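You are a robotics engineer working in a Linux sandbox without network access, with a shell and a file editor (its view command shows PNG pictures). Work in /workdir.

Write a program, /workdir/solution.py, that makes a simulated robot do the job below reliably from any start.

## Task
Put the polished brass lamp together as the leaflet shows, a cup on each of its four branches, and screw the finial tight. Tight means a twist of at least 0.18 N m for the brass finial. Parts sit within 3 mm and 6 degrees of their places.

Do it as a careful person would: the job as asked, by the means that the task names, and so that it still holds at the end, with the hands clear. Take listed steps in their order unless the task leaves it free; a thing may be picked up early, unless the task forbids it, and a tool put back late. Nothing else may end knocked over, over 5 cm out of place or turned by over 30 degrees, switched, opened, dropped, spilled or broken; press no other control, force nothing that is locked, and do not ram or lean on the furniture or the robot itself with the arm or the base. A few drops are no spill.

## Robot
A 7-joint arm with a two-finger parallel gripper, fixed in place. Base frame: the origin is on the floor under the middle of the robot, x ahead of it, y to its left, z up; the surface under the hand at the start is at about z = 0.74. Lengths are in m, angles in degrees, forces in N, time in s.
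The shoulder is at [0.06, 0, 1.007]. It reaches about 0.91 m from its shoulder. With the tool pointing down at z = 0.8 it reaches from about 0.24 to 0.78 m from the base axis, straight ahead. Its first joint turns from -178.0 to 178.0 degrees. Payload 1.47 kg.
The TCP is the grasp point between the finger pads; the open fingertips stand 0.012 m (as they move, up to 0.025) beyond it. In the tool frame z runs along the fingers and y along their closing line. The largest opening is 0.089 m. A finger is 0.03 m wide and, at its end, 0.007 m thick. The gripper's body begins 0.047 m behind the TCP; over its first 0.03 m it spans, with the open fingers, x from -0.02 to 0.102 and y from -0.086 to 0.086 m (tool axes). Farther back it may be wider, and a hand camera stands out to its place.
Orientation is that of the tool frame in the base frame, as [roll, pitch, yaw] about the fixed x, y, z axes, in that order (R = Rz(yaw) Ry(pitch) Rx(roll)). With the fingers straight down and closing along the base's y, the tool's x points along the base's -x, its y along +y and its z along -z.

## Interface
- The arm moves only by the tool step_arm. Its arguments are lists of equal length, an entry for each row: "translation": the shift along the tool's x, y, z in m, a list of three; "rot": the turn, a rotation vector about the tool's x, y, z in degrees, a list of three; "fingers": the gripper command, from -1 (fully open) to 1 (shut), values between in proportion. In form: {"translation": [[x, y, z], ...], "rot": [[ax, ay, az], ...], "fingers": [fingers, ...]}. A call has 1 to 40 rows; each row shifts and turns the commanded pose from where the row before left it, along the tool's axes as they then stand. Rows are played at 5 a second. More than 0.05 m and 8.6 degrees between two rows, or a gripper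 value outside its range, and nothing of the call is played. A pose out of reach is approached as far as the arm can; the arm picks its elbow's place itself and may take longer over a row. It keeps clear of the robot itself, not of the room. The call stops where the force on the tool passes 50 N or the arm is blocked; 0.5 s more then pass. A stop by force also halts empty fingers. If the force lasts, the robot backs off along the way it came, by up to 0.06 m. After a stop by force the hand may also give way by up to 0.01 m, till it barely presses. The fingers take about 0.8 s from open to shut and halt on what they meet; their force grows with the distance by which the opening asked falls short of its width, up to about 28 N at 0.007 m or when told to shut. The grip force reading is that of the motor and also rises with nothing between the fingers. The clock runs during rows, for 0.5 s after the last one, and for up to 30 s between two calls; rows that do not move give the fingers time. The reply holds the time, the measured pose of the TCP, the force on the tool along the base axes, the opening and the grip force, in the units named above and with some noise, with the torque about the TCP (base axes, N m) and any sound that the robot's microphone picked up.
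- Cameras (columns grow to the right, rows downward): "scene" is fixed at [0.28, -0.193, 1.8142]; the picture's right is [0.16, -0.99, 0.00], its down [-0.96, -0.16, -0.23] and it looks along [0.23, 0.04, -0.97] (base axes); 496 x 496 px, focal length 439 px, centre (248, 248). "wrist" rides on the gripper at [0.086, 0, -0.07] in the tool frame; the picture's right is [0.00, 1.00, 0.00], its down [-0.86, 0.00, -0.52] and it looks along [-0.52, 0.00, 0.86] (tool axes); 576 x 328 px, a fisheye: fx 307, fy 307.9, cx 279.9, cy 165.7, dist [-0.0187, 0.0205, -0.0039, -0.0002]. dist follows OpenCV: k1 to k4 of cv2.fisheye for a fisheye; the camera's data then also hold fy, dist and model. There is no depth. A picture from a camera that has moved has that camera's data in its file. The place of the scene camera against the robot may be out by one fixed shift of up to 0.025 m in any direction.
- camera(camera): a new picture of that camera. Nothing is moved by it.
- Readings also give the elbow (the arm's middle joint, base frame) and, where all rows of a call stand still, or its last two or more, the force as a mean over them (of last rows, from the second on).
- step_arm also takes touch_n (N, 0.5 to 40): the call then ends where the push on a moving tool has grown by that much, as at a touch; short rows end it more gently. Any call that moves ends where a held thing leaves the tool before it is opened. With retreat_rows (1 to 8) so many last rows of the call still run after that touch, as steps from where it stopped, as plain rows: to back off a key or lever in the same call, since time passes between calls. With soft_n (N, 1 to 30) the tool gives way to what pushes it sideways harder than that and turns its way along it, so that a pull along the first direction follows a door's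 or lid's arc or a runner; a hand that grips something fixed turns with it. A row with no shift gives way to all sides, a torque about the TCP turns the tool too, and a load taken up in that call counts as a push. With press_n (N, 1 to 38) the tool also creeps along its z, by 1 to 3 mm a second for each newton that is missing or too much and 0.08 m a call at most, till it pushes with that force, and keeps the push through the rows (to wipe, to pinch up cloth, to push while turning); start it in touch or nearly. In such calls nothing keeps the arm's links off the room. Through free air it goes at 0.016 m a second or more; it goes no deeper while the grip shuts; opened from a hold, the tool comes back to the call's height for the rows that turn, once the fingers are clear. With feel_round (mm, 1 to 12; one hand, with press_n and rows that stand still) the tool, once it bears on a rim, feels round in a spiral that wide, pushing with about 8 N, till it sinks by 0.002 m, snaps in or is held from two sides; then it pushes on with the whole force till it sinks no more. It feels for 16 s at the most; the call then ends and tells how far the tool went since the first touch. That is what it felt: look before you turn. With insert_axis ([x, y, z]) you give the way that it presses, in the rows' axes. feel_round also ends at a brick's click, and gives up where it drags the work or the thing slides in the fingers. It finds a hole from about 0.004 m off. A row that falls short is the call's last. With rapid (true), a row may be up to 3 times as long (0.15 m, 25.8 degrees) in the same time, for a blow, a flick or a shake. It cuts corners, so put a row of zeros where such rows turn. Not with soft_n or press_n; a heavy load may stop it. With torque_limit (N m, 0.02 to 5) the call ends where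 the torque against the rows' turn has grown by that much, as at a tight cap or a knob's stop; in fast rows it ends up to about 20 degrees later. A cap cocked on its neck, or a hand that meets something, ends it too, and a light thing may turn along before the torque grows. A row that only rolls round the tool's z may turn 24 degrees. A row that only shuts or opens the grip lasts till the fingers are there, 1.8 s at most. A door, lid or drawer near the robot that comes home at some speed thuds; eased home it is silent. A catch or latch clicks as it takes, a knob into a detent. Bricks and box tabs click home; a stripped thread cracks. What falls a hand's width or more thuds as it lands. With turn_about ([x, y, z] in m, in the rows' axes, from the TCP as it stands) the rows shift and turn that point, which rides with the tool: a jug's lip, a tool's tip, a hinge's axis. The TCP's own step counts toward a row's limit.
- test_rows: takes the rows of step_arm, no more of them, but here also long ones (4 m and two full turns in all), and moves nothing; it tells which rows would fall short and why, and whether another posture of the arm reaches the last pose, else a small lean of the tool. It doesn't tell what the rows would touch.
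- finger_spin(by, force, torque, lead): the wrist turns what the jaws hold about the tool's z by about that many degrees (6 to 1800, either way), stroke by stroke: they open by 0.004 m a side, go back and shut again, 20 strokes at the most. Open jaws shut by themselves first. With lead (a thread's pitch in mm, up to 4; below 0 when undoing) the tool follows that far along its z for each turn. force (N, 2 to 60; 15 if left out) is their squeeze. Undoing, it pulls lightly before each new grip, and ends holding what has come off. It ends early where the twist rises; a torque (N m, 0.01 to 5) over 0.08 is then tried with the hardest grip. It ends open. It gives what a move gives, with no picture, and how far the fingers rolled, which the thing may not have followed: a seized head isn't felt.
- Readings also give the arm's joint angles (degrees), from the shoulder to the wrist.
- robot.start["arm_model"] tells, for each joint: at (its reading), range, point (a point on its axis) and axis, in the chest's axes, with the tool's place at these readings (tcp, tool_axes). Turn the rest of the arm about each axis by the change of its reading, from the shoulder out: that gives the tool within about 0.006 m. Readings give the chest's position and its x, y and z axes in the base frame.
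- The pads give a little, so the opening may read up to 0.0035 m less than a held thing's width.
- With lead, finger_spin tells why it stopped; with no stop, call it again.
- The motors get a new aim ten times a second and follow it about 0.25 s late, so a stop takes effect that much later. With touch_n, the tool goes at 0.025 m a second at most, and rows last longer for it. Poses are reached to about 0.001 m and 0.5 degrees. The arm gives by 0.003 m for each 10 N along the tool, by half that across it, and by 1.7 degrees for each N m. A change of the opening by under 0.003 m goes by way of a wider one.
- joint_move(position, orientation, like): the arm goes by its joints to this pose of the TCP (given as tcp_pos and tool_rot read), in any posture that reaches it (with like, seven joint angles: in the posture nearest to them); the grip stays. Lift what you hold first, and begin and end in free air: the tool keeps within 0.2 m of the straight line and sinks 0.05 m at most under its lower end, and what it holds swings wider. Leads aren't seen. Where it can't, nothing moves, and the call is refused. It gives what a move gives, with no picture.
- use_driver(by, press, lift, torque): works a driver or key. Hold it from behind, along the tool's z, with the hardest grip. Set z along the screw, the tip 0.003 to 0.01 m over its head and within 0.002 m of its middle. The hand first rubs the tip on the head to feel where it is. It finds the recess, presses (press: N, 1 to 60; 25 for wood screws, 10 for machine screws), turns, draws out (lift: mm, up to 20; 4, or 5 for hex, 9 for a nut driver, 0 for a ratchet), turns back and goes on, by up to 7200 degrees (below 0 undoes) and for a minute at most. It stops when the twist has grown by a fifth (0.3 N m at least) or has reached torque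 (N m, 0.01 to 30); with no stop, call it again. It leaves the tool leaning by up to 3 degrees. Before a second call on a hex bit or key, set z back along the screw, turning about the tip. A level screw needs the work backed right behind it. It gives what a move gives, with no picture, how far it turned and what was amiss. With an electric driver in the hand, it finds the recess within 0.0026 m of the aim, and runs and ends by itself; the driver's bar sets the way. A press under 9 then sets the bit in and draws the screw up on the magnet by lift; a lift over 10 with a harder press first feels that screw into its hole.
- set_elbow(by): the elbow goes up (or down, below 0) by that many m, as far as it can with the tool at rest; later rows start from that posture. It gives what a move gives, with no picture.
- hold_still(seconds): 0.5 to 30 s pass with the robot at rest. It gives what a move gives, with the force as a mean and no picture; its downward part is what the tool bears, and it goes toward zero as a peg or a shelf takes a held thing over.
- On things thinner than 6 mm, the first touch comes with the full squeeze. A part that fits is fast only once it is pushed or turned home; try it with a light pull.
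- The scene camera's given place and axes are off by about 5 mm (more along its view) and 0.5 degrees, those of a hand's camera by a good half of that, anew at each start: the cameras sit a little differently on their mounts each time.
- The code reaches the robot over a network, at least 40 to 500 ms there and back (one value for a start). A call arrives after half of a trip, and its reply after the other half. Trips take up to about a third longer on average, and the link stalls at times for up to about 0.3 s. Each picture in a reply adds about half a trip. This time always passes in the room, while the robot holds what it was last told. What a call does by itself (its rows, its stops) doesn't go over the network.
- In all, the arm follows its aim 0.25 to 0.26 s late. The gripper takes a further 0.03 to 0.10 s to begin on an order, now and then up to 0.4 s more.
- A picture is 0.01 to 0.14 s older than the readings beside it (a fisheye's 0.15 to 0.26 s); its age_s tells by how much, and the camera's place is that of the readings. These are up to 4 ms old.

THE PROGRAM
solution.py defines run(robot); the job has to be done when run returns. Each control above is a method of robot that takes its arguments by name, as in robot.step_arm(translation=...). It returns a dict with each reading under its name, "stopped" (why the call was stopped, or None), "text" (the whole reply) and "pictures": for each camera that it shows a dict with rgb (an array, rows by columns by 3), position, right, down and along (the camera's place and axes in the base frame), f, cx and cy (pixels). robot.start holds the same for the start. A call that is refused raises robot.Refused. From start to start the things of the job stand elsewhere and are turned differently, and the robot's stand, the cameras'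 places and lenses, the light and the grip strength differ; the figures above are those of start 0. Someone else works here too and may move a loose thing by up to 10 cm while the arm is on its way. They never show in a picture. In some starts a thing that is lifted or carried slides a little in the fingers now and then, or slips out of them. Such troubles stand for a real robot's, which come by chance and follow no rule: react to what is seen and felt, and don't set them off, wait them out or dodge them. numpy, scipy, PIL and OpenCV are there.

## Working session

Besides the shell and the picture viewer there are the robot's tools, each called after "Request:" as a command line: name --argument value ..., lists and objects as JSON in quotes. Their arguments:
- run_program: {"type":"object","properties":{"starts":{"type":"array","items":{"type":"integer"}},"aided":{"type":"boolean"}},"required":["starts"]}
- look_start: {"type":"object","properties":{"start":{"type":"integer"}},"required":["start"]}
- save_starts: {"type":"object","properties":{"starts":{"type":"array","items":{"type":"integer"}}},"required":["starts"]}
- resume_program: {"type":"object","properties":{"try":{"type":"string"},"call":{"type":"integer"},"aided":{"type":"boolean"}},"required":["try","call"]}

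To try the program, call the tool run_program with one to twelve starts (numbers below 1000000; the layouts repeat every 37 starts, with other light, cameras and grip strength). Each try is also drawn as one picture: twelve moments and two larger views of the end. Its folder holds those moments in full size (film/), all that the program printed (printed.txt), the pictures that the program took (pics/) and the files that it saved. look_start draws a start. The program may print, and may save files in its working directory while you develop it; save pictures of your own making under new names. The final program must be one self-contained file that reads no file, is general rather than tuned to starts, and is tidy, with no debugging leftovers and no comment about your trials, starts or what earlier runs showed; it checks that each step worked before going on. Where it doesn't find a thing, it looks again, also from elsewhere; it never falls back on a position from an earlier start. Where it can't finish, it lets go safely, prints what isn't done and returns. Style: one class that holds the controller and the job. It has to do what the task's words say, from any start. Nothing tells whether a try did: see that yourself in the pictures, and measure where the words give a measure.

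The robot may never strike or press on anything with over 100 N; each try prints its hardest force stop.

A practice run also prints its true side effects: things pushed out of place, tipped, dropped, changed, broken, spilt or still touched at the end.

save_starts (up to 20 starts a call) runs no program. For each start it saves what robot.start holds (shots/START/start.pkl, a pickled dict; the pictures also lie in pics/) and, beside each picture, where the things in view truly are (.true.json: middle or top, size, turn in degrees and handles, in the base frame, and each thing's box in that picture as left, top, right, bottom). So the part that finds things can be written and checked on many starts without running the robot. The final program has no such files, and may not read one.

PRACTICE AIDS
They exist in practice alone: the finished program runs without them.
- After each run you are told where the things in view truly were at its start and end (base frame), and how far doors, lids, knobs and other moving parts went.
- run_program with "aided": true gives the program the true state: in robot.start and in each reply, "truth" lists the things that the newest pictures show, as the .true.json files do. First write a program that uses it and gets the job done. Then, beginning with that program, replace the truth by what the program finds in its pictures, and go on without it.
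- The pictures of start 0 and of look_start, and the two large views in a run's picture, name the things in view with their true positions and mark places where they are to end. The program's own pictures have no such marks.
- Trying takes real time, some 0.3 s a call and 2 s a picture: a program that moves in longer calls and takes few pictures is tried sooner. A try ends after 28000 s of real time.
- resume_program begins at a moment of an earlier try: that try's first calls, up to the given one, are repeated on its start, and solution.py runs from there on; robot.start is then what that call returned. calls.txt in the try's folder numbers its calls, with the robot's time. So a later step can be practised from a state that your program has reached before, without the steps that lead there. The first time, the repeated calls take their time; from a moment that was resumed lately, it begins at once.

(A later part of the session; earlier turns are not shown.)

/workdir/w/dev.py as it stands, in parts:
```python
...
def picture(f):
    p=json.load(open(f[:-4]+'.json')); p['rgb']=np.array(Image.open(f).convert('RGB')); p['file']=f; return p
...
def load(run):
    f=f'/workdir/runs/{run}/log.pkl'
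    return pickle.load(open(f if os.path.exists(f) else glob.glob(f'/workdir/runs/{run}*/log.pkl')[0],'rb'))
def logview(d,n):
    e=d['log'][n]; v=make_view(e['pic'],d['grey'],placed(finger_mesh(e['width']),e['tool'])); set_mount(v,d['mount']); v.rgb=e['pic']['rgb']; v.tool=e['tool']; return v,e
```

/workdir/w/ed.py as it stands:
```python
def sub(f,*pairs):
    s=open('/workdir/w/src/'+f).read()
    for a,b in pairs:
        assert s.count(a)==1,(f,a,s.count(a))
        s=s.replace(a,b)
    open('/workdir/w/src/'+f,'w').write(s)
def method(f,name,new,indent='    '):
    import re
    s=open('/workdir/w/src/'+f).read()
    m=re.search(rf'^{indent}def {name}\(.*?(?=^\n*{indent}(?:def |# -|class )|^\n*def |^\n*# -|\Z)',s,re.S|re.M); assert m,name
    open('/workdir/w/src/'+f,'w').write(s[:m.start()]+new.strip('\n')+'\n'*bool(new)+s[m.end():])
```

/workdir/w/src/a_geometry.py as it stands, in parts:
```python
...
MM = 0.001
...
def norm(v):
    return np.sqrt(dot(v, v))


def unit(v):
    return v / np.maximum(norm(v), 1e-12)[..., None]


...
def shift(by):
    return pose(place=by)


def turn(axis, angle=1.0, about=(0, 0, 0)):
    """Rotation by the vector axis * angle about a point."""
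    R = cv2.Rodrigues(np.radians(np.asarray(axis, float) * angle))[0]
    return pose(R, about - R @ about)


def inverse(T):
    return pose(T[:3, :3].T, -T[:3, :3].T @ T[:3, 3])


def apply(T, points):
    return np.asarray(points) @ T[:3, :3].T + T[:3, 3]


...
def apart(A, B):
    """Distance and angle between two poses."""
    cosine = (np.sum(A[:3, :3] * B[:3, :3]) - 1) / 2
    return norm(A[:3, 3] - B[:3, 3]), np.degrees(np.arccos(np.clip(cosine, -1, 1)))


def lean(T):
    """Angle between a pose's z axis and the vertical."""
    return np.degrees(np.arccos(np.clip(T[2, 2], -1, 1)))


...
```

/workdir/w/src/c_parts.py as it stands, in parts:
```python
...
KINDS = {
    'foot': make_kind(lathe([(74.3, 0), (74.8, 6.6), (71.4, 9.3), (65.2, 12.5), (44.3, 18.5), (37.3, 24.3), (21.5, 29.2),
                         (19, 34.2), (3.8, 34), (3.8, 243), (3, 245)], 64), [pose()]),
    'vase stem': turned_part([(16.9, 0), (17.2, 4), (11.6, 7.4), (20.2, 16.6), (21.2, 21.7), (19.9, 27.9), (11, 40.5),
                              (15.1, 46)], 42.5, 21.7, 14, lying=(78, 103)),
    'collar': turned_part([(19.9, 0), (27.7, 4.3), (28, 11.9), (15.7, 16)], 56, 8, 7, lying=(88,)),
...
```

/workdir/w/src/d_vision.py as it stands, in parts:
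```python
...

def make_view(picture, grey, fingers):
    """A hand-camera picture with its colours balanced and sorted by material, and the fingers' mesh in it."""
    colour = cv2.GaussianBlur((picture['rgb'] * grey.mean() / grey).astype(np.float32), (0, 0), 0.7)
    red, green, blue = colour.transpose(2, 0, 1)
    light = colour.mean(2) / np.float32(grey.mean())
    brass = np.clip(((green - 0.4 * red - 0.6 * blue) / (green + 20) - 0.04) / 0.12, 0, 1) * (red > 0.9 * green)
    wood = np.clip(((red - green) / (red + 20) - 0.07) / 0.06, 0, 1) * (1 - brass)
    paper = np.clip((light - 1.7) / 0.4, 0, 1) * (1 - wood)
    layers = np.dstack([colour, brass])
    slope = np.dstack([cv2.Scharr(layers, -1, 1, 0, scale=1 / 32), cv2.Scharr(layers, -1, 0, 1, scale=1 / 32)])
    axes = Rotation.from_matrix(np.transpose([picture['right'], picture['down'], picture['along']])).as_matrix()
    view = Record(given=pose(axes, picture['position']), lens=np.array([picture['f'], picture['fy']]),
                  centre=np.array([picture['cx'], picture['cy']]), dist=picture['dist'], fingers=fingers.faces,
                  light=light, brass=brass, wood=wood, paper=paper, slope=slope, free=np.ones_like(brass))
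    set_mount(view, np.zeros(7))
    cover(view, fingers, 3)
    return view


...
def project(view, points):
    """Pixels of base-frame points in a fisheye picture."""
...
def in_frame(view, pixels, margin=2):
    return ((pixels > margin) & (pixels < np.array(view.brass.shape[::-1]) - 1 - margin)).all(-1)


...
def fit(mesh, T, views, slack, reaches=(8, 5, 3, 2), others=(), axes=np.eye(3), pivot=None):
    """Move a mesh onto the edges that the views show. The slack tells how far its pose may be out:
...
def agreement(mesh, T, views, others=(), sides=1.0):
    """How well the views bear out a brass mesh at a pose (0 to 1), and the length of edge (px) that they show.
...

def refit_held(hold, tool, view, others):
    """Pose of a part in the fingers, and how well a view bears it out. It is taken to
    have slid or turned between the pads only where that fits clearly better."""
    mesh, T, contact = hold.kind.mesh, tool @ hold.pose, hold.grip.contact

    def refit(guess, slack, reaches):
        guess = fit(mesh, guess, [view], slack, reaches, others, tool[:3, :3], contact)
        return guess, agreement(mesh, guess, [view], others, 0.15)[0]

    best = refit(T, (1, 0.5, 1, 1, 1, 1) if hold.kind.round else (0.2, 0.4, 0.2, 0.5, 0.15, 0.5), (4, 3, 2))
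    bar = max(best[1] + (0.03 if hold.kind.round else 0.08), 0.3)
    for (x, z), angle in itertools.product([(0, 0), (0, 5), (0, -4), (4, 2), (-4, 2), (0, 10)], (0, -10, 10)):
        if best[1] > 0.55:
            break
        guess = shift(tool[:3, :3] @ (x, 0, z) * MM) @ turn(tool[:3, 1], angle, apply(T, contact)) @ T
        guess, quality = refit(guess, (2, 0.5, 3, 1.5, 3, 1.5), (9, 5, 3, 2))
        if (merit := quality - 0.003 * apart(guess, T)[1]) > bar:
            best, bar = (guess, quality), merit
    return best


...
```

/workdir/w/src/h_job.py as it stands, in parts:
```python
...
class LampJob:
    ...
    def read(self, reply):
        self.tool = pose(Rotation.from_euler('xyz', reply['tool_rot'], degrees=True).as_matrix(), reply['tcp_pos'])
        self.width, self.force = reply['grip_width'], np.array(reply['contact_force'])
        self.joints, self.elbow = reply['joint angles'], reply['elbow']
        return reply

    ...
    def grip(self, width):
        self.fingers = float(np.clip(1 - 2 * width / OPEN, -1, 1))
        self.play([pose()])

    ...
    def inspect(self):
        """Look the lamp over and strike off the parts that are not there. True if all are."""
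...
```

```bash
cd /workdir; cat w/slides.py w/t1.py w/state.py w/sv.py w/dev.py w/feas.py; ls runs | tail -30
```

```text
exec(open('/workdir/w/dev.py').read())
NAMES={'lamp foot':'foot','vase stem':'vase stem','brass collar':'collar','large oil dish':'large dish','beaded stem':'beaded stem','branch ring':'branch ring','lamp branch':'branch','slim stem':'slim stem','small oil dish':'small dish','oil cup':'cup','brass finial':'finial'}
out=[]; tot=0
for dirn in sorted(glob.glob('runs/01[789]*')):
    d=pickle.load(open(dirn+'/log.pkl','rb')); prev=None
    for e in d['log']:
        fh=[m for m in e['marks'] if m[0]=='find_in_hand']
        if not fh or not e['truth']: prev=None; continue
        nm,T=fh[0][1][-1]; k=KINDS[nm]; c=apply(T,k.middle)
        ts=[t for t in e['truth'] if NAMES.get(t['name'])==nm and norm(t['centre']-c)<0.03]
        if not ts: continue
        t=min(ts,key=lambda t:norm(t['centre']-c)); I=inverse(e['tool']); tc=apply(I,t['centre'])*1e3; mc=apply(I,c)*1e3
        err=mc-tc; el=lean(T)-t['tilt']; tot+=1
        real=tc-prev[0] if prev else np.zeros(3); mine=mc-prev[1] if prev else np.zeros(3)
        if norm(real)>2.4 or norm(err)>3.2 or abs(el)>4: print(dirn[5:],e['n'],nm,f"w{e['width']*1e3:.0f}",'real',real.round(1),'mine',mine.round(1),'err',err.round(1),f'lean {lean(T):.0f}/{t["tilt"]}','' if prev else 'first')
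        prev=(tc,mc)
print(tot)
exec(open('/workdir/w/state.py').read())
d,arm,lamp,loose=state('019_start10',390)
print([p.name for p in lamp],[p.name for p in loose])
world=make_world(arm,lamp,[cloud(ROBOT_BASE,0.02)]); goals=lamp_goals(lamp,'cup'); cup=loose[0]; k=cup.kind; grip=k.grips[0]
print(polar(goals[0].base.pose@goals[0].offset), polar(lamp[0].pose))
for p in (10,15,19,20,24,28,35,42,50,-10,-20,-28,-35,-42,-50):
  for share in (1,0.55):
    tool=shift(apply(cup.pose,grip.contact))@turn(X,180)@turn(Y,-p)@shift([0,0,share*grip.depth-fingertip(grip.width)]); hold=make_hold(k,grip,inverse(tool)@cup.pose)
    pl=plan_placing(world,hold,goals); seats=[tool_at(hold,g,0) for g in goals]; s=postures(arm,seats)[0]; su=postures(arm,[shift(Z*0.051)@t for t in seats])[0]
    gaps=[hand_gap(t,hold.boxes,world.points) for t in seats]
    print(round(pitch(hold)),share,pl and round(pl.cost,2),' '.join(f'{min(g*1e3,99):.0f}'+('' if b<9 else '^' if a<9 else 'x') for g,a,b in zip(gaps,s,su)))
exec(open('/workdir/w/dev.py').read())
def state(run,n,m=-1):
    """lamp and loose parts as logged at picture n"""
    d=load(run); marks=d['log'][n]['marks'][m][1]; s=int(run.split('start')[1])
    arm=make_arm(pickle.load(open(f'/workdir/shots/{s%37}/start.pkl','rb')))
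    parts=[make_part(nm,T) for nm,T in marks if nm]; lamp=[parts[0]]; loose=[]
    for p in parts[1:]:
        try: goals=lamp_goals(lamp,p.name)
        except StopIteration: goals=[]
        g=min(goals,key=lambda g:np.dot(apart(g.base.pose@g.offset,p.pose),(1,1e-4)),default=None)
        if g is not None and apart(g.base.pose@g.offset,p.pose)[0]<0.009: p.goal=g; lamp.append(p)
        else: loose.append(p)
    return d,arm,lamp,loose
# sv.py run first count [names...]: replay a survey
exec(open('/workdir/w/dev.py').read())
d=load(sys.argv[1]); a,n=int(sys.argv[2]),int(sys.argv[3]); views=[logview(d,i)[0] for i in range(a,a+n)]
last=next(e for e in d['log'][a+n-1:] if any(m[0]=='survey' for m in e['marks'])); things=[m for m in last['marks'] if m[0]=='survey'][0][1]
foot=things[0][1]; lamp=[Record(kind=KINDS[nm],pose=T) for nm,T in things if nm and norm((T-foot)[:2,3])<0.11 and (nm=='foot' or T[2,3]>0.77)]
leaflet=find_leaflet(views)
for v in views: cover(v,leaflet,4); cover(v,assembly(lamp),3)
xs, ys = np.arange(-0.1, 1.05, 0.003), np.arange(-0.85, 0.9, 0.003)
g=level_grid(xs,ys,TABLE+0.008); im=overhead(views,'brass',g); fr=overhead(views,'light',g)
cv2.imwrite('w/m0.png',cv2.resize(np.dstack([fr*90,fr*60+im*180,fr*60+im*180]).clip(0,255).astype(np.uint8)[::-1,::-1],None,fx=2,fy=2))
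t0=time.time()
for f in find_parts(views,sorted(set(STEPS))):
    b=max(f.values(),key=lambda x:x.evidence); print((apply(b.pose,b.kind.middle)*1e3).round(),' | '.join(f'{k} q{x.quality:.2f} e{x.evidence:.0f} c{x.cover:.0f} ln{lean(x.pose):.0f}' for k,x in f.items()))
print(time.time()-t0)
import pickle,glob,sys,os,json
for f in sorted(glob.glob('/workdir/w/src/[a-g]_*.py')): exec(compile(open(f).read(),f,'exec'))
from PIL import Image
np.set_printoptions(precision=4,suppress=True,linewidth=170)
CAM=pose(np.array([[0,1,0],[-0.856,0,-0.517],[-0.517,0,0.856]]).T,[0.0863,0,-0.0703])
def picture(f):
    p=json.load(open(f[:-4]+'.json')); p['rgb']=np.array(Image.open(f).convert('RGB')); p['file']=f; return p
def pictures(run): return [picture(f) for f in sorted(glob.glob(f'/workdir/runs/{run}/pics/*_wrist.png'))]
def views_of(pics,width=0.0886,grey=None):
    grey=table_colour(pics) if grey is None else grey; out=[]
    for p in pics:
        tool=pose(np.transpose([p['right'],p['down'],p['along']]),p['position'])@inverse(CAM)
        v=make_view(p,grey,placed(finger_mesh(width),tool)); v.rgb=p['rgb']; v.tool=tool; v.file=p['file']; out.append(v)
    return out
def truth(start): return json.load(open(f'/workdir/shots/{start%37}/pics/000_scene.true.json'))['things']
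def overlay(view,items,zoom=3,size=(130,110),at=None):
    im=np.ascontiguousarray(view.rgb[...,::-1]); im=(255*(im/255.)**0.8).astype(np.uint8)
    px=[contour_pixels(l,T,view)[0] for l,T in items]
    c=np.concatenate(px); c=(c.min(0)+c.max(0))/2 if at is None else at
    o=c-np.array(size)/2
    M=np.array([[zoom,0,-o[0]*zoom],[0,zoom,-o[1]*zoom]],float)
    im=cv2.warpAffine(im,M,(int(size[0]*zoom),int(size[1]*zoom)),flags=cv2.INTER_CUBIC)
    for (l,T),p in zip(items,px):
        for q,k in zip((p-o)*zoom,l.outer): cv2.circle(im,(int(q[0]*8),int(q[1]*8)),8,(0,255,0) if k else (255,0,255),-1,cv2.LINE_AA,3)
    return im
def whole(view,things,zoom=1.0):
    items=[(contour(m,T,view),T) for m,T in things]; items=[i for i in items if len(i[0].points)]
    if not items: return cv2.resize(np.ascontiguousarray(view.rgb[...,::-1]),None,fx=zoom,fy=zoom)
    return overlay(view,items,zoom,(576,328),np.array([288,164]))
def sheet(ims,cols,out='/workdir/w/m0.png'):
    ims=list(ims)
    while len(ims)%cols: ims.append(ims[0]*0)
    cv2.imwrite(out,np.vstack([np.hstack(ims[i:i+cols]) for i in range(0,len(ims),cols)]))
def load(run):
    f=f'/workdir/runs/{run}/log.pkl'
    return pickle.load(open(f if os.path.exists(f) else glob.glob(f'/workdir/runs/{run}*/log.pkl')[0],'rb'))
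def logview(d,n):
    e=d['log'][n]; v=make_view(e['pic'],d['grey'],placed(finger_mesh(e['width']),e['tool'])); set_mount(v,d['mount']); v.rgb=e['pic']['rgb']; v.tool=e['tool']; return v,e
exec(open('/workdir/w/dev.py').read()); exec(open('/workdir/w/src/h_job.py').read())
NAMES={'lamp foot':'foot','vase stem':'vase stem','brass collar':'collar','large oil dish':'large dish','beaded stem':'beaded stem','branch ring':'branch ring','lamp branch':'branch','slim stem':'slim stem','small oil dish':'small dish','oil cup':'cup','brass finial':'finial'}
def layout(s):
    parts=[]
    for t in truth(s):
        n=NAMES[t['name']]; k=KINDS[n]
        if n=='branch':
            R=turn(X,-t['tilt']) if t['tilt']>60 else turn(Y,t['tilt'])
            T=shift(t['centre'])@turn(Z,t['yaw'])@R@shift(-k.middle)
            if np.less(apart(T,rested(k,T)),(0.004,4)).all(): T=rested(k,T)
        else: T=shift([*t['centre'][:2],TABLE])@turn(Z,t['yaw'])
        parts.append(make_part(n,T))
    return parts
class Dry(LampJob):
    def search_lamp(self,name): raise RuntimeError("none")
    def pick(self,part,g):
        self.held,self.loose,self.lamp=part,without(self.loose,[part]),without(self.lamp,[part]); part.hold=g.hold; part.origin=part.pose; self.g=g; return True
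    def place(self,pl):
        part,g=self.held,self.g; self.held=None; tilt=180-lean(g.tool); c=apply(g.hold.pose,g.hold.grip.contact); dp=(fingertip(g.hold.grip.width)-c[2])*1e3
        txt=f'{part.name} r{norm(part.pose[:2,3]):.2f} g{g.hold.grip.width*1e3:.0f} t{tilt:.0f} d{dp:.0f} c{g.cost:.1f}'
        l0=lean(part.pose); part.pose=pl.goal.base.pose@pl.goal.offset
        if pl.goal.travel:
            part.goal=pl.goal; self.lamp.append(part)
            if tilt>25 or g.cost>1.8 or l0>45 or part.origin[2,3]>0.85 or part.name=='branch' and g.hold.pose[0,0]<0: self.line.append(txt+(' blind' if part.name=='branch' and g.hold.pose[0,0]<0 else '')+';')
        else: self.loose.append(part); self.line.append(f'[{txt} {l0:.0f}->{lean(part.pose):.0f}]')
if __name__=='__main__':
  for s in map(int,sys.argv[1:]):
    st=pickle.load(open(f'shots/{s}/start.pkl','rb')); job=Dry(Record(start=st)); loose=layout(s); t0=time.time(); job.line=[]
    job.lamp=[make_part("foot",shift(p.pose[:3,3])) for p in loose if p.name=='foot']; job.loose=[p for p in loose if p.name!='foot']; job.fixtures=[cloud(ROBOT_BASE,0.02)]
    job.outline=ConvexHull([p.pose[:2,3] for p in job.loose]).equations
    job.make_way(); job.line.append(f'<{time.time()-t0:.0f}s>')
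    while job.missing():
        name=job.missing()[0]
        try: job.mount_part(name)
        except RuntimeError as e:
            if 'no way' in str(e): job.line.append('FAIL '+name); job.loose.remove(next(p for p in job.loose if p.name==name)) if 0 else None; job.loose=without(job.loose,[next(p for p in job.loose if p.name==name)])
            goal=lamp_goals(job.lamp,name)[0]; job.lamp.append(Record(name=name,kind=KINDS[name],goal=goal,pose=goal.base.pose@goal.offset))
    print(s,f'{time.time()-t0:.0f}s',*job.line,flush=True)
009_start3
010_start19
011_start10
011_start13
011_start2
011_start26
012_start19
013_start19
013_start56
013_start93
014_start19
015_start19
015_start29
016_start19
017_start19
017_start29
017_start31
017_start5
018_start10
018_start2
018_start20
018_start27
018_start3
018_start31
019_start1
019_start10
019_start13
019_start2
019_start3
019_start33
```

```bash
cd /workdir; cp -r w/src w/src_019; for r in 019_start1 019_start10 019_start13 019_start2 019_start3 019_start33; do echo "== $r"; grep "Trouble\|heard" runs/$r/printed.txt | cut -c1-110 | uniq -c | head -12; done; grep -n "survey" runs/019_start*/printed.txt | grep -i none | cut -c1-420 | head -5
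```

```text
== 019_start1
      1 Trouble: the vase stem is not where it was seen
      1       heard thud, thud 1567.3
      1 Trouble: the cup has slipped out of the fingers
      6 Trouble: no cup is to be seen
== 019_start10
      1 Trouble: the large dish is not where it was seen
== 019_start13
      1 Trouble: the branch does not go on
== 019_start2
== 019_start3
      2 Trouble: no beaded stem is to be seen
      1 Trouble: the finial has slipped out of the fingers
      2 Trouble: the lamp is not where it was seen
      1 Trouble: the cup has slipped out of the fingers
== 019_start33
      1 Trouble: the large dish has slipped out of the fingers
      1 Trouble: there is no way to take the branch
      1       heard thud, thud 1573.7
      1 Trouble: the cup has slipped out of the fingers
runs/019_start3/printed.txt:8:     79.1 #21 survey large dish 434,263 0 q59; small dish 374,-12 0 q64; branch ring 592,297 0 q54; collar 486,443 0 q67; branch 398,-122 91 q52; cup 330,-143 0 q49; cup 372,-268 0 q64; cup 653,15 0 q58; cup 421,-343 0 q69; vase stem 322,101 0 q60; branch 576,-334 4 q48; branch 652,-287 4 q45; finial 556,125 0 q58; None 400,466 180 q0; slim stem 619,143 0 q72; branch 541,-205 2 q52 
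runs/019_start3/printed.txt:117:    445.8 #63 survey small dish 374,-12 0 q64; branch ring 592,297 0 q56; branch 398,-122 91 q52; cup 330,-143 0 q48; cup 372,-268 0 q64; cup 420,141 0 q64; cup 421,-343 0 q68; branch 576,-333 4 q46; branch 652,-287 4 q41; finial 556,125 0 q55; None 399,467 180 q0; slim stem 619,143 0 q72; branch 540,-205 2 q52 
```

```bash
cd /workdir; cat > /tmp/e1.py <<'EOF'
exec(open('/workdir/w/ed.py').read())
D='/workdir/w/src/'
import inspect
print(inspect.getsource(sub) if 0 else open('/workdir/w/ed.py').read())
EOF
python /tmp/e1.py; OMP_NUM_THREADS=1 python - <<'EOF'
exec(open('/workdir/w/dev.py').read())
d=load('019_start3')
ims=[]
for i in range(6,18):
    v,e=logview(d,i); px=project(v,np.array([[0.4,0.466,0.76]]))[0]
    if in_frame(v,px,20):
        x,y=px.astype(int); c=cv2.getRectSubPix(v.rgb,(70,70),(float(x),float(y))); b=cv2.getRectSubPix(v.brass.astype(np.float32),(70,70),(float(x),float(y)))
        ims.append(cv2.resize(np.vstack([c[...,::-1],np.dstack([b*255]*3).astype(np.uint8)]),None,fx=4,fy=4,interpolation=cv2.INTER_NEAREST)); print(i,np.percentile(c.min(2),[50,97,99,100]))
cv2.imwrite('w/m0.png',np.hstack(ims))
EOF
```

```text
def sub(f,*pairs):
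    s=open('/workdir/w/src/'+f).read()
    for a,b in pairs:
        assert s.count(a)==1,(f,a,s.count(a))
        s=s.replace(a,b)
    open('/workdir/w/src/'+f,'w').write(s)
def method(f,name,new,indent='    '):
    import re
    s=open('/workdir/w/src/'+f).read()
    m=re.search(rf'^{indent}def {name}\(.*?(?=^\n*{indent}(?:def |# -|class )|^\n*def |^\n*# -|\Z)',s,re.S|re.M); assert m,name
    open('/workdir/w/src/'+f,'w').write(s[:m.start()]+new.strip('\n')+'\n'*bool(new)+s[m.end():])

8 [ 86.    95.   161.01 215.  ]
9 [ 88. 137. 171. 217.]
10 [ 94.   155.   204.02 245.  ]
15 [ 84. 138. 166. 199.]
16 [ 76. 202. 240. 244.]
17 [49. 68. 77. 84.]
```

View /workdir/w/m0.png

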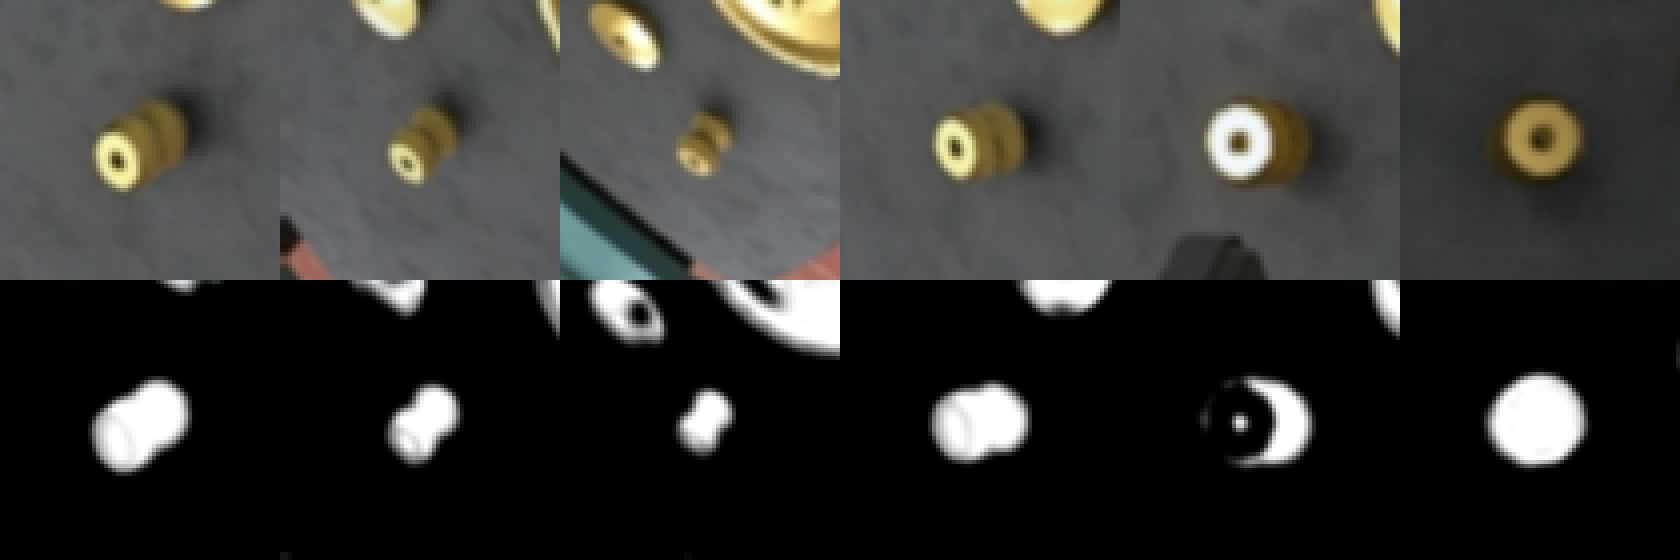

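```bash
cd /workdir; cat > /tmp/e1.py <<'EOF'
exec(open('/workdir/w/ed.py').read())
sub('d_vision.py',
('''def make_view(picture, grey, fingers):''','''def glare(rgb, brass):
    """Mask of the small white patches that border on brass: lights mirrored in it."""
    count, labels = cv2.connectedComponents(cv2.dilate(np.uint8(rgb.min(2) > 205), np.ones((3, 3))))
    rims = ndimage.maximum_filter(labels, 5) * (labels == 0)
    share = np.bincount(rims.flat, brass.flat, count) / (np.bincount(rims.flat, minlength=count) + 1)
    return ((share > 0.25) & (np.bincount(labels.flat) < 1500))[labels]


def make_view(picture, grey, fingers):'''),
('''    wood = np.clip(((red - green)''','''    brass[glare(picture['rgb'], brass)] = 1
    wood = np.clip(((red - green)'''))
method('d_vision.py','refit_held','''
def refit_held(hold, tool, view, others, doubt=False):
    """Pose of a part in the fingers, and how well a view bears it out. It is taken to have slid only where that
    fits clearly better, and a branch, whose turn is hard to see, to have turned only where there is doubt."""
    mesh, T, contact = hold.kind.mesh, tool @ hold.pose, hold.grip.contact

    def refit(guess, slack, reaches):
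        guess = fit(mesh, guess, [view], slack, reaches, others, tool[:3, :3], contact)
        return guess, agreement(mesh, guess, [view], others, 0.15)[0]

    best = refit(T, (1, 0.5, 1, 1, 1, 1) if hold.kind.round else (0.2, 0.4, 0.2, 0.5, 0.15, 0.5), (4, 3, 2))
    bar, down = max(best[1] + (0.03 if hold.kind.round else 0.05), 0.3), unit(tool[2, 1] * tool[:3, 1] - Z)
    guesses = [(shift(down * by * MM) @ T, (0.6, 0.4, 1, 0.5, 0.15, 0.5), (5, 3, 2)) for by in (2.5, 5, 7.5)]
    if hold.kind.round or doubt or best[1] < 0.2:
        guesses += [(shift(tool[:3, :3] @ (x, 0, z) * MM) @ turn(tool[:3, 1], angle, apply(T, contact)) @ T,
                     (2, 0.5, 3, 1.5, 3, 1.5), (9, 5, 3, 2))
                    for x, z in [(0, 0), (0, 5), (0, -4), (4, 2), (-4, 2), (0, 10)] for angle in (0, -10, 10)]
    for guess in guesses:
        if best[1] > 0.55:
            break
        guess, quality = refit(*guess)
        if (merit := quality - 0.005 * apart(guess, T)[1]) > bar:
            best, bar = (guess, quality), merit
    return best
''','')
EOF
python /tmp/e1.py; cat > w/rh.py <<'EOF'
# replay refit_held along logged holds, compare with truth
exec(open('/workdir/w/dev.py').read())
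NAMES={'lamp foot':'foot','vase stem':'vase stem','brass collar':'collar','large oil dish':'large dish','beaded stem':'beaded stem','branch ring':'branch ring','lamp branch':'branch','slim stem':'slim stem','small oil dish':'small dish','oil cup':'cup','brass finial':'finial'}
for run in sys.argv[1:]:
    d=load(run); hold=None
    for e in d['log']:
        fh=[m for m in e['marks'] if m[0]=='find_in_hand']
        sg=[m for m in e['marks'] if m[0]=='sight']
        if sg: lastsight=(e,sg[-1][1])
        if not fh: hold=None; continue
        nm,T=fh[0][1][-1]; k=KINDS[nm]
        if nm!='branch': continue
        if hold is None:
            se,things=lastsight; P=min((t for n,t in things if n=='branch'),key=lambda t:norm(t[:3,3]-se['tool'][:3,3]))
            g=min(k.grips,key=lambda g:abs(g.width-e['width']-0.002)); it=inverse(se['tool']@shift(Z*4*MM))@P
            hold=Record(kind=k,grip=g,pose=shift(-Y*apply(it,g.contact))@it); print(run,'grip',round(g.width*1e3))
        v,_=logview(d,e['n']); others=[apply(t,KINDS[n].mesh.faces) for n,t in fh[0][1][:-1] if n and (n=='foot' or t[2,3]>0.77 and norm((t-fh[0][1][0][1])[:2,3])<0.12)]
        P,q=refit_held(hold,e['tool'],v,others); mv=apart(inverse(e['tool'])@P,hold.pose); hold.pose=inverse(e['tool'])@P
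        ts=[t for t in e['truth'] or [] if NAMES.get(t['name'])==nm and norm(t['centre']-apply(T,k.middle))<0.03]
        if ts:
            t=min(ts,key=lambda t:norm(t['centre']-apply(T,k.middle))); f=lambda P:(e['tool'][:3,:3].T@(apply(P,k.middle)-t['centre'])*1e3).round(1)
            print('   ',e['n'],f'q{q:.2f} moved {mv[0]*1e3:.1f} {mv[1]:.1f}','new',f(P),f'{lean(P)-t["tilt"]:.1f}','old',f(T),f'{lean(T)-t["tilt"]:.1f}')
EOF
export OMP_NUM_THREADS=1; (python w/rh.py 019_start13 019_start1 019_start33 > /tmp/a.txt &  python w/rh.py 019_start2 019_start3 019_start10 > /tmp/b.txt; wait); cat /tmp/a.txt /tmp/b.txt | sed 's/  */ /g; s/019_start//'
```

```text
13 grip 7
 24 q0.57 moved 2.9 0.5 new [-0.1 0.1 -1.3] 0.0 old [-0.4 0.1 -0.5] 1.3
 25 q0.41 moved 0.8 0.3 new [ 0.1 0.7 -0.8] 0.0 old [-1.3 0.8 1.5] 1.2
13 grip 7
 58 q0.56 moved 4.7 0.4 new [-1.2 0.8 2.3] 0.2 old [-1. 0.9 1.6] 0.7
 59 q0.44 moved 0.2 0.2 new [-0.6 1.1 1.8] -0.1 old [-0.5 1.2 1.3] -0.7
 60 q0.40 moved 0.3 0.2 new [-1.6 0.7 2.5] -0.6 old [-1.4 0.8 2. ] -0.6
13 grip 7
 67 q0.42 moved 2.9 0.6 new [-1.2 1.3 2.1] 0.7 old [-0.7 1.4 0. ] -0.1
 68 q0.29 moved 0.4 0.4 new [-1.3 0.1 1.7] -0.4 old [-0.2 0.1 -0.2] -0.3
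 69 q0.36 moved 0.1 0.1 new [-1.2 0.5 2.2] 0.3 old [-0.1 0.4 0.4] 0.2
13 grip 7
 76 q0.58 moved 1.8 0.2 new [-1.6 -0.1 2.2] 0.4 old [-1.4 0. 1.3] 1.9
 77 q0.43 moved 2.2 0.1 new [-2.3 0.5 2.9] 0.4 old [-1.4 0.7 0. ] -0.5
 78 q0.41 moved 0.5 0.4 new [-2.6 0.4 3.9] -0.6 old [-1.8 0.5 1. ] -1.8
13 grip 7
 85 q0.40 moved 0.8 0.6 new [-0.5 0.4 1.1] 1.2 old [-0.5 0.3 1.4] 1.6
 86 q0.26 moved 0.3 0.1 new [-1. 0.4 0.5] -1.2 old [1.9 0.2 3.3] 7.7
 87 q0.30 moved 0.2 0.2 new [-0.2 0.5 0.3] -0.4 old [2.7 0. 3.2] -10.6
 88 q0.25 moved 0.1 0.1 new [-0.7 0.3 0.3] -0.2 old [2.3 0.2 3.3] -9.3
 89 q0.26 moved 0.4 0.4 new [-0.6 0.2 0.3] -0.4 old [ 2.4 -0. 3.4] -10.3
 90 q0.26 moved 0.3 0.3 new [-0.3 0. -0.3] -0.4 old [ 2.6 -0.1 2.7] -10.8
 91 q0.28 moved 0.2 0.3 new [-0.6 0.4 0.3] -0.4 old [2.3 0.3 3.3] -10.9
 92 q0.26 moved 0.2 0.4 new [-0.4 -0.3 -0. ] -0.6 old [-2. -0.4 5.8] -2.1
13 grip 7
 111 q0.25 moved 0.4 0.4 new [-0.2 0.5 -0.4] -0.0 old [-0.5 0.5 -1.1] 0.3
 112 q0.27 moved 0.4 0.3 new [ 0.1 0.3 -1.4] -0.3 old [-0.1 0.3 -2. ] -0.4
 113 q0.30 moved 0.5 0.2 new [-0.9 0.3 -0.6] 0.7 old [-1.1 0.3 -1.1] 0.2
1 grip 21
 67 q0.51 moved 5.4 1.4 new [-0.5 0.4 0.1] -0.5 old [-0.5 0.4 0.1] -0.5
 68 q0.47 moved 1.0 0.4 new [ 0.4 -0.3 -0.6] -0.5 old [ 0.4 -0.3 -0.6] -0.5
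1 grip 71
 71 q0.47 moved 0.7 0.2 new [-0.3 0.2 -0.1] -0.3 old [-0.1 0. 0.2] 0.0
 72 q0.40 moved 1.3 0.4 new [ 0.7 0.6 -0.2] -0.2 old [0.7 0.6 0. ] -0.5
 73 q0.52 moved 0.7 0.2 new [0.3 0.5 0.1] 0.5 old [0.3 0.5 0.2] 0.2
 74 q0.52 moved 0.7 0.8 new [ 0.6 -0.5 0. ] -0.6 old [ 0.5 -0.5 0.1] -0.6
 75 q0.52 moved 0.2 0.1 new [ 0.4 -0. 1.1] 0.3 old [ 0.4 -0. 1.1] 0.2
 76 q0.41 moved 0.9 1.0 new [-0.9 0. 1. ] -2.3 old [0.5 0.5 0.1] -0.6
 77 q0.45 moved 0.7 0.6 new [-0.6 -0. 1.3] 0.1 old [0.5 0.2 0.5] -0.7
1 grip 7
 84 q0.20 moved 0.5 0.3 new [1. 0.5 0.7] 0.2 old [ 0.9 0.5 -1.1] -0.8
 85 q0.39 moved 0.5 0.1 new [ 0.4 0.4 -1.5] 0.3 old [-0.7 0.5 0. ] 0.2
 86 q0.44 moved 0.4 0.3 new [ 0.1 1.3 -0.7] 0.1 old [-0.8 1.4 1. ] -0.2
1 grip 7
 93 q0.39 moved 2.3 1.7 new [-0.4 -0.5 0.3] 1.5 old [-0.2 -0.4 -0. ] -0.5
 94 q0.32 moved 0.1 0.4 new [-0.4 -0.5 -0.1] 1.3 old [-0.1 -0.6 -0.4] -0.6
 95 q0.41 moved 0.3 0.3 new [-1.7 0.3 -0.2] 0.6 old [-2.2 0.3 0.1] 1.2
1 grip 7
 102 q0.51 moved 1.9 0.1 new [-1. -0.6 1.3] 0.3 old [-0.8 -0.6 -0.1] 2.2
 103 q0.46 moved 0.3 0.3 new [-0.3 0.3 1.2] -0.0 old [-0. 0.2 -0.1] -1.5
 104 q0.41 moved 0.5 0.5 new [0. 0.6 2. ] -0.1 old [0.2 0.5 0.7] -1.5
33 grip 7
 69 q0.56 moved 3.5 0.3 new [0.1 0.2 0.7] -0.1 old [0. 0.2 0.4] 1.9
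 70 q0.45 moved 0.4 0.2 new [-0.1 0.6 1. ] -0.0 old [-0.1 0.6 0.6] -1.9
 71 q0.49 moved 0.1 0.1 new [-0.1 -0.2 0.3] -0.0 old [-0.2 -0.2 0. ] -1.7
33 grip 7
 78 q0.43 moved 0.5 0.3 new [ 0.6 0.2 -1.5] -0.4 old [-0. 0.2 -1.4] -0.1
 79 q0.43 moved 0.3 0.1 new [-0.5 0.1 -1. ] 0.1 old [-0.8 0.1 -0.8] 0.5
 80 q0.43 moved 0.2 0.1 new [ 0. -0.2 -0.8] 0.4 old [-0.3 -0.2 -0.6] 0.1
33 grip 7
 87 q0.49 moved 0.5 0.1 new [ 1. -0.2 -0.6] 0.1 old [ 0.5 -0.1 0.2] 1.0
 88 q0.44 moved 2.3 0.1 new [-0.6 -0.5 0.7] 0.4 old [-0.9 -0.6 0.7] 0.7
 89 q0.43 moved 0.4 0.2 new [-0.5 0.3 1.6] -0.1 old [-0.6 0.2 1.7] -0.5
33 grip 7
 116 q0.37 moved 0.4 0.5 new [ 1.1 0.3 -2. ] -0.2 old [ 0.7 0.2 -1. ] 2.0
 117 q0.58 moved 2.2 0.3 new [ 0.3 -0.3 0.3] 0.5 old [ 0.3 -0.2 -0.8] 2.8
33 grip 71
 120 q0.49 moved 0.5 0.5 new [ 1.3 0.2 -1.5] -2.1 old [ 1.1 0.2 -1. ] -1.1
 121 q0.25 moved 0.4 1.5 new [ 3.9 1.8 -2.5] -5.1 old [ 0.7 0.9 -0.3] -2.1
 122 q0.35 moved 0.7 1.1 new [ 3. 1.8 -2. ] -1.9 old [0.2 0.5 0.4] -1.1
33 grip 7
 129 q0.59 moved 4.1 0.1 new [-0. -0.1 2.3] 0.3 old [0.5 0. 0.2] 1.6
 130 q0.31 moved 0.3 0.2 new [-0.4 1. 1.9] 0.1 old [-0.2 1.2 -0.5] -0.7
 131 q0.40 moved 0.4 0.3 new [-0.5 0.9 2.1] 0.2 old [-0.2 0.9 -0.2] -0.7
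2 grip 71
 58 q0.22 moved 1.2 0.9 new [0. 0.4 0.1] -0.7 old [-1.2 1.5 0.1] -1.2
 59 q0.47 moved 1.3 1.1 new [ 0.4 1.4 -0.1] -0.4 old [-0.3 1.6 0.3] -0.5
 60 q0.55 moved 0.7 0.4 new [ 0.2 1.3 -0.5] -0.6 old [-0.3 1.3 -0.1] -0.9
2 grip 7
 67 q0.43 moved 2.5 1.0 new [ 0.5 1. -0.2] 0.8 old [0.3 1. 0. ] 0.6
 68 q0.45 moved 0.2 0.3 new [ 0.3 0.6 -0.5] 0.4 old [ 0.1 0.6 -0.2] 0.3
 69 q0.35 moved 0.1 0.2 new [-0.4 1.1 -0.3] -0.2 old [-0.4 1.1 0.1] -0.4
2 grip 7
 76 q0.50 moved 3.3 0.3 new [-1.6 0.8 1.3] -0.0 old [-1.9 0.8 2.1] 0.1
 77 q0.42 moved 0.2 0.2 new [-1.7 1.4 2. ] -0.1 old [-1.9 1.5 2.7] -0.5
 78 q0.44 moved 0.5 0.5 new [-1.9 1.5 1.5] -0.2 old [-2.1 1.5 2.3] -0.8
2 grip 7
 85 q0.57 moved 0.4 0.5 new [-0. 0.5 -0.6] 0.3 old [-0.1 0.3 -0.8] 0.4
 86 q0.60 moved 0.3 0.5 new [0.1 0.2 0.2] 0.5 old [ 0.1 0.1 -0.1] 0.4
2 grip 7
 89 q0.60 moved 0.3 0.2 new [-0.9 0.3 -0.1] 1.1 old [-1.1 0.3 1. ] 0.2
 90 q0.47 moved 0.5 0.2 new [-0.4 0.8 0.1] 0.3 old [-0.7 0.7 1. ] -0.7
 91 q0.51 moved 0.2 0.3 new [-0.4 0.5 0.3] 1.5 old [-0.7 0.4 1.1] 0.6
3 grip 21
 102 q0.41 moved 1.9 1.3 new [-1.4 0.5 0.4] 0.3 old [-0.8 0.3 -0.4] 0.6
 103 q0.42 moved 9.2 5.0 new [-2.4 0.6 1.7] 0.7 old [-2.6 0.6 2.6] 2.3
3 grip 71
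 106 q0.43 moved 0.7 1.1 new [ 0.8 -0.4 -1.7] 0.6 old [-1. -0.1 -0.3] -0.8
 107 q0.38 moved 0.5 0.4 new [ 0.7 -0.1 -1.6] 1.1 old [-0.8 0.3 -0.1] -1.0
 108 q0.40 moved 0.5 0.4 new [ 1.7 0.2 -0.9] 1.1 old [0.2 0.6 0.3] -0.8
3 grip 7
 115 q0.47 moved 2.2 0.2 new [-0.7 0.4 1.4] 0.2 old [-0.9 0.5 1.6] 0.2
 116 q0.45 moved 0.2 0.3 new [-0.3 0.8 1.6] 0.2 old [0.2 0.9 0.5] 0.9
 117 q0.47 moved 0.2 0.2 new [-0.2 0.5 1.6] -0.1 old [0.1 0.5 0.6] -0.8
3 grip 7
 124 q0.50 moved 2.8 0.2 new [-1.3 0.1 0.6] -0.4 old [-1.5 0. 0.9] -0.1
 125 q0.44 moved 2.2 0.2 new [-1.5 -0.5 3.9] 0.3 old [-1.3 -0.5 2.5] 2.2
 126 q0.42 moved 0.1 0.1 new [-1.5 -0.4 3.7] 1.0 old [-1.3 -0.3 2.2] -0.6
3 grip 7
 133 q0.48 moved 2.4 0.5 new [-0.9 0.4 1.8] 1.3 old [-1.1 0.4 1.9] 0.2
 134 q0.34 moved 0.5 0.2 new [-1.3 0.1 1.3] -0.3 old [-0.3 0.4 0.1] 0.5
 135 q0.38 moved 0.1 0.2 new [-1.4 0.3 0.7] -1.4 old [-0.4 0.4 -0.4] -1.7
10 grip 21
 71 q0.47 moved 1.6 0.5 new [-0.6 0. -0.2] 0.8 old [-0.4 0.1 -0.3] 0.5
 72 q0.51 moved 0.5 0.3 new [-0.4 -0.5 -1.1] 0.8 old [-0.2 -0.5 -1.2] 0.6
10 grip 21
 75 q0.44 moved 1.8 1.1 new [-1.1 -0.7 0.2] 0.7 old [-1.1 -0.8 0.3] 0.7
 76 q0.47 moved 0.5 0.4 new [-0.6 0.5 -0.7] 0.6 old [-0.6 0.5 -0.6] 0.5
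10 grip 71
 79 q0.57 moved 0.8 0.4 new [-1.1 0.1 0.1] -0.2 old [-0.4 0. -0.2] 0.0
 80 q0.55 moved 1.0 0.3 new [-0.2 0.5 -0.1] -0.8 old [ 0.3 0.4 -0.4] -0.9
 81 q0.59 moved 0.5 0.1 new [-0.2 -0.1 -0.5] 0.5 old [ 0.2 -0.1 -0.8] 0.2
10 grip 71
 88 q0.52 moved 3.1 1.7 new [-0.7 -0.1 -0.9] 0.0 old [-0.6 -0. -1.1] -0.1
 89 q0.40 moved 1.6 0.4 new [-0.2 0.5 -0.7] -0.4 old [ 0.6 0.4 -0.9] 0.1
 90 q0.49 moved 0.6 0.4 new [-0.2 0.1 -0.3] 0.4 old [ 0.5 0.2 -0.6] 0.6
10 grip 7
 97 q0.22 moved 0.1 0.2 new [ 0.3 0.5 -0.8] 0.0 old [-0. 0.5 -0.8] 0.2
 98 q0.26 moved 0.4 0.2 new [ 0.2 0.2 -1.3] 0.2 old [-0.3 0.2 -1.3] -0.0
 99 q0.25 moved 0.1 0.3 new [ 0.3 -0.1 -1. ] 0.4 old [-1.7 -0.1 0.8] 1.0
10 grip 7
 106 q0.51 moved 1.6 0.5 new [-0.1 0.4 0.9] 0.3 old [ 0.4 0.5 -0.5] 0.4
 107 q0.61 moved 0.3 0.5 new [ 0.2 -0.2 0.8] 0.3 old [ 0.6 -0.2 -0.5] 0.5
10 grip 7
 110 q0.48 moved 0.8 0.3 new [ 1. -0.1 -1. ] 0.0 old [ 0.8 -0.1 -1.4] 0.2
 111 q0.34 moved 0.6 0.3 new [0.7 0.9 0.1] -0.5 old [ 0.7 1.1 -1.1] -0.6
 112 q0.47 moved 0.7 0.3 new [ 0.5 1.1 -0.2] 0.5 old [ 0.7 1.1 -1.3] 0.3
```

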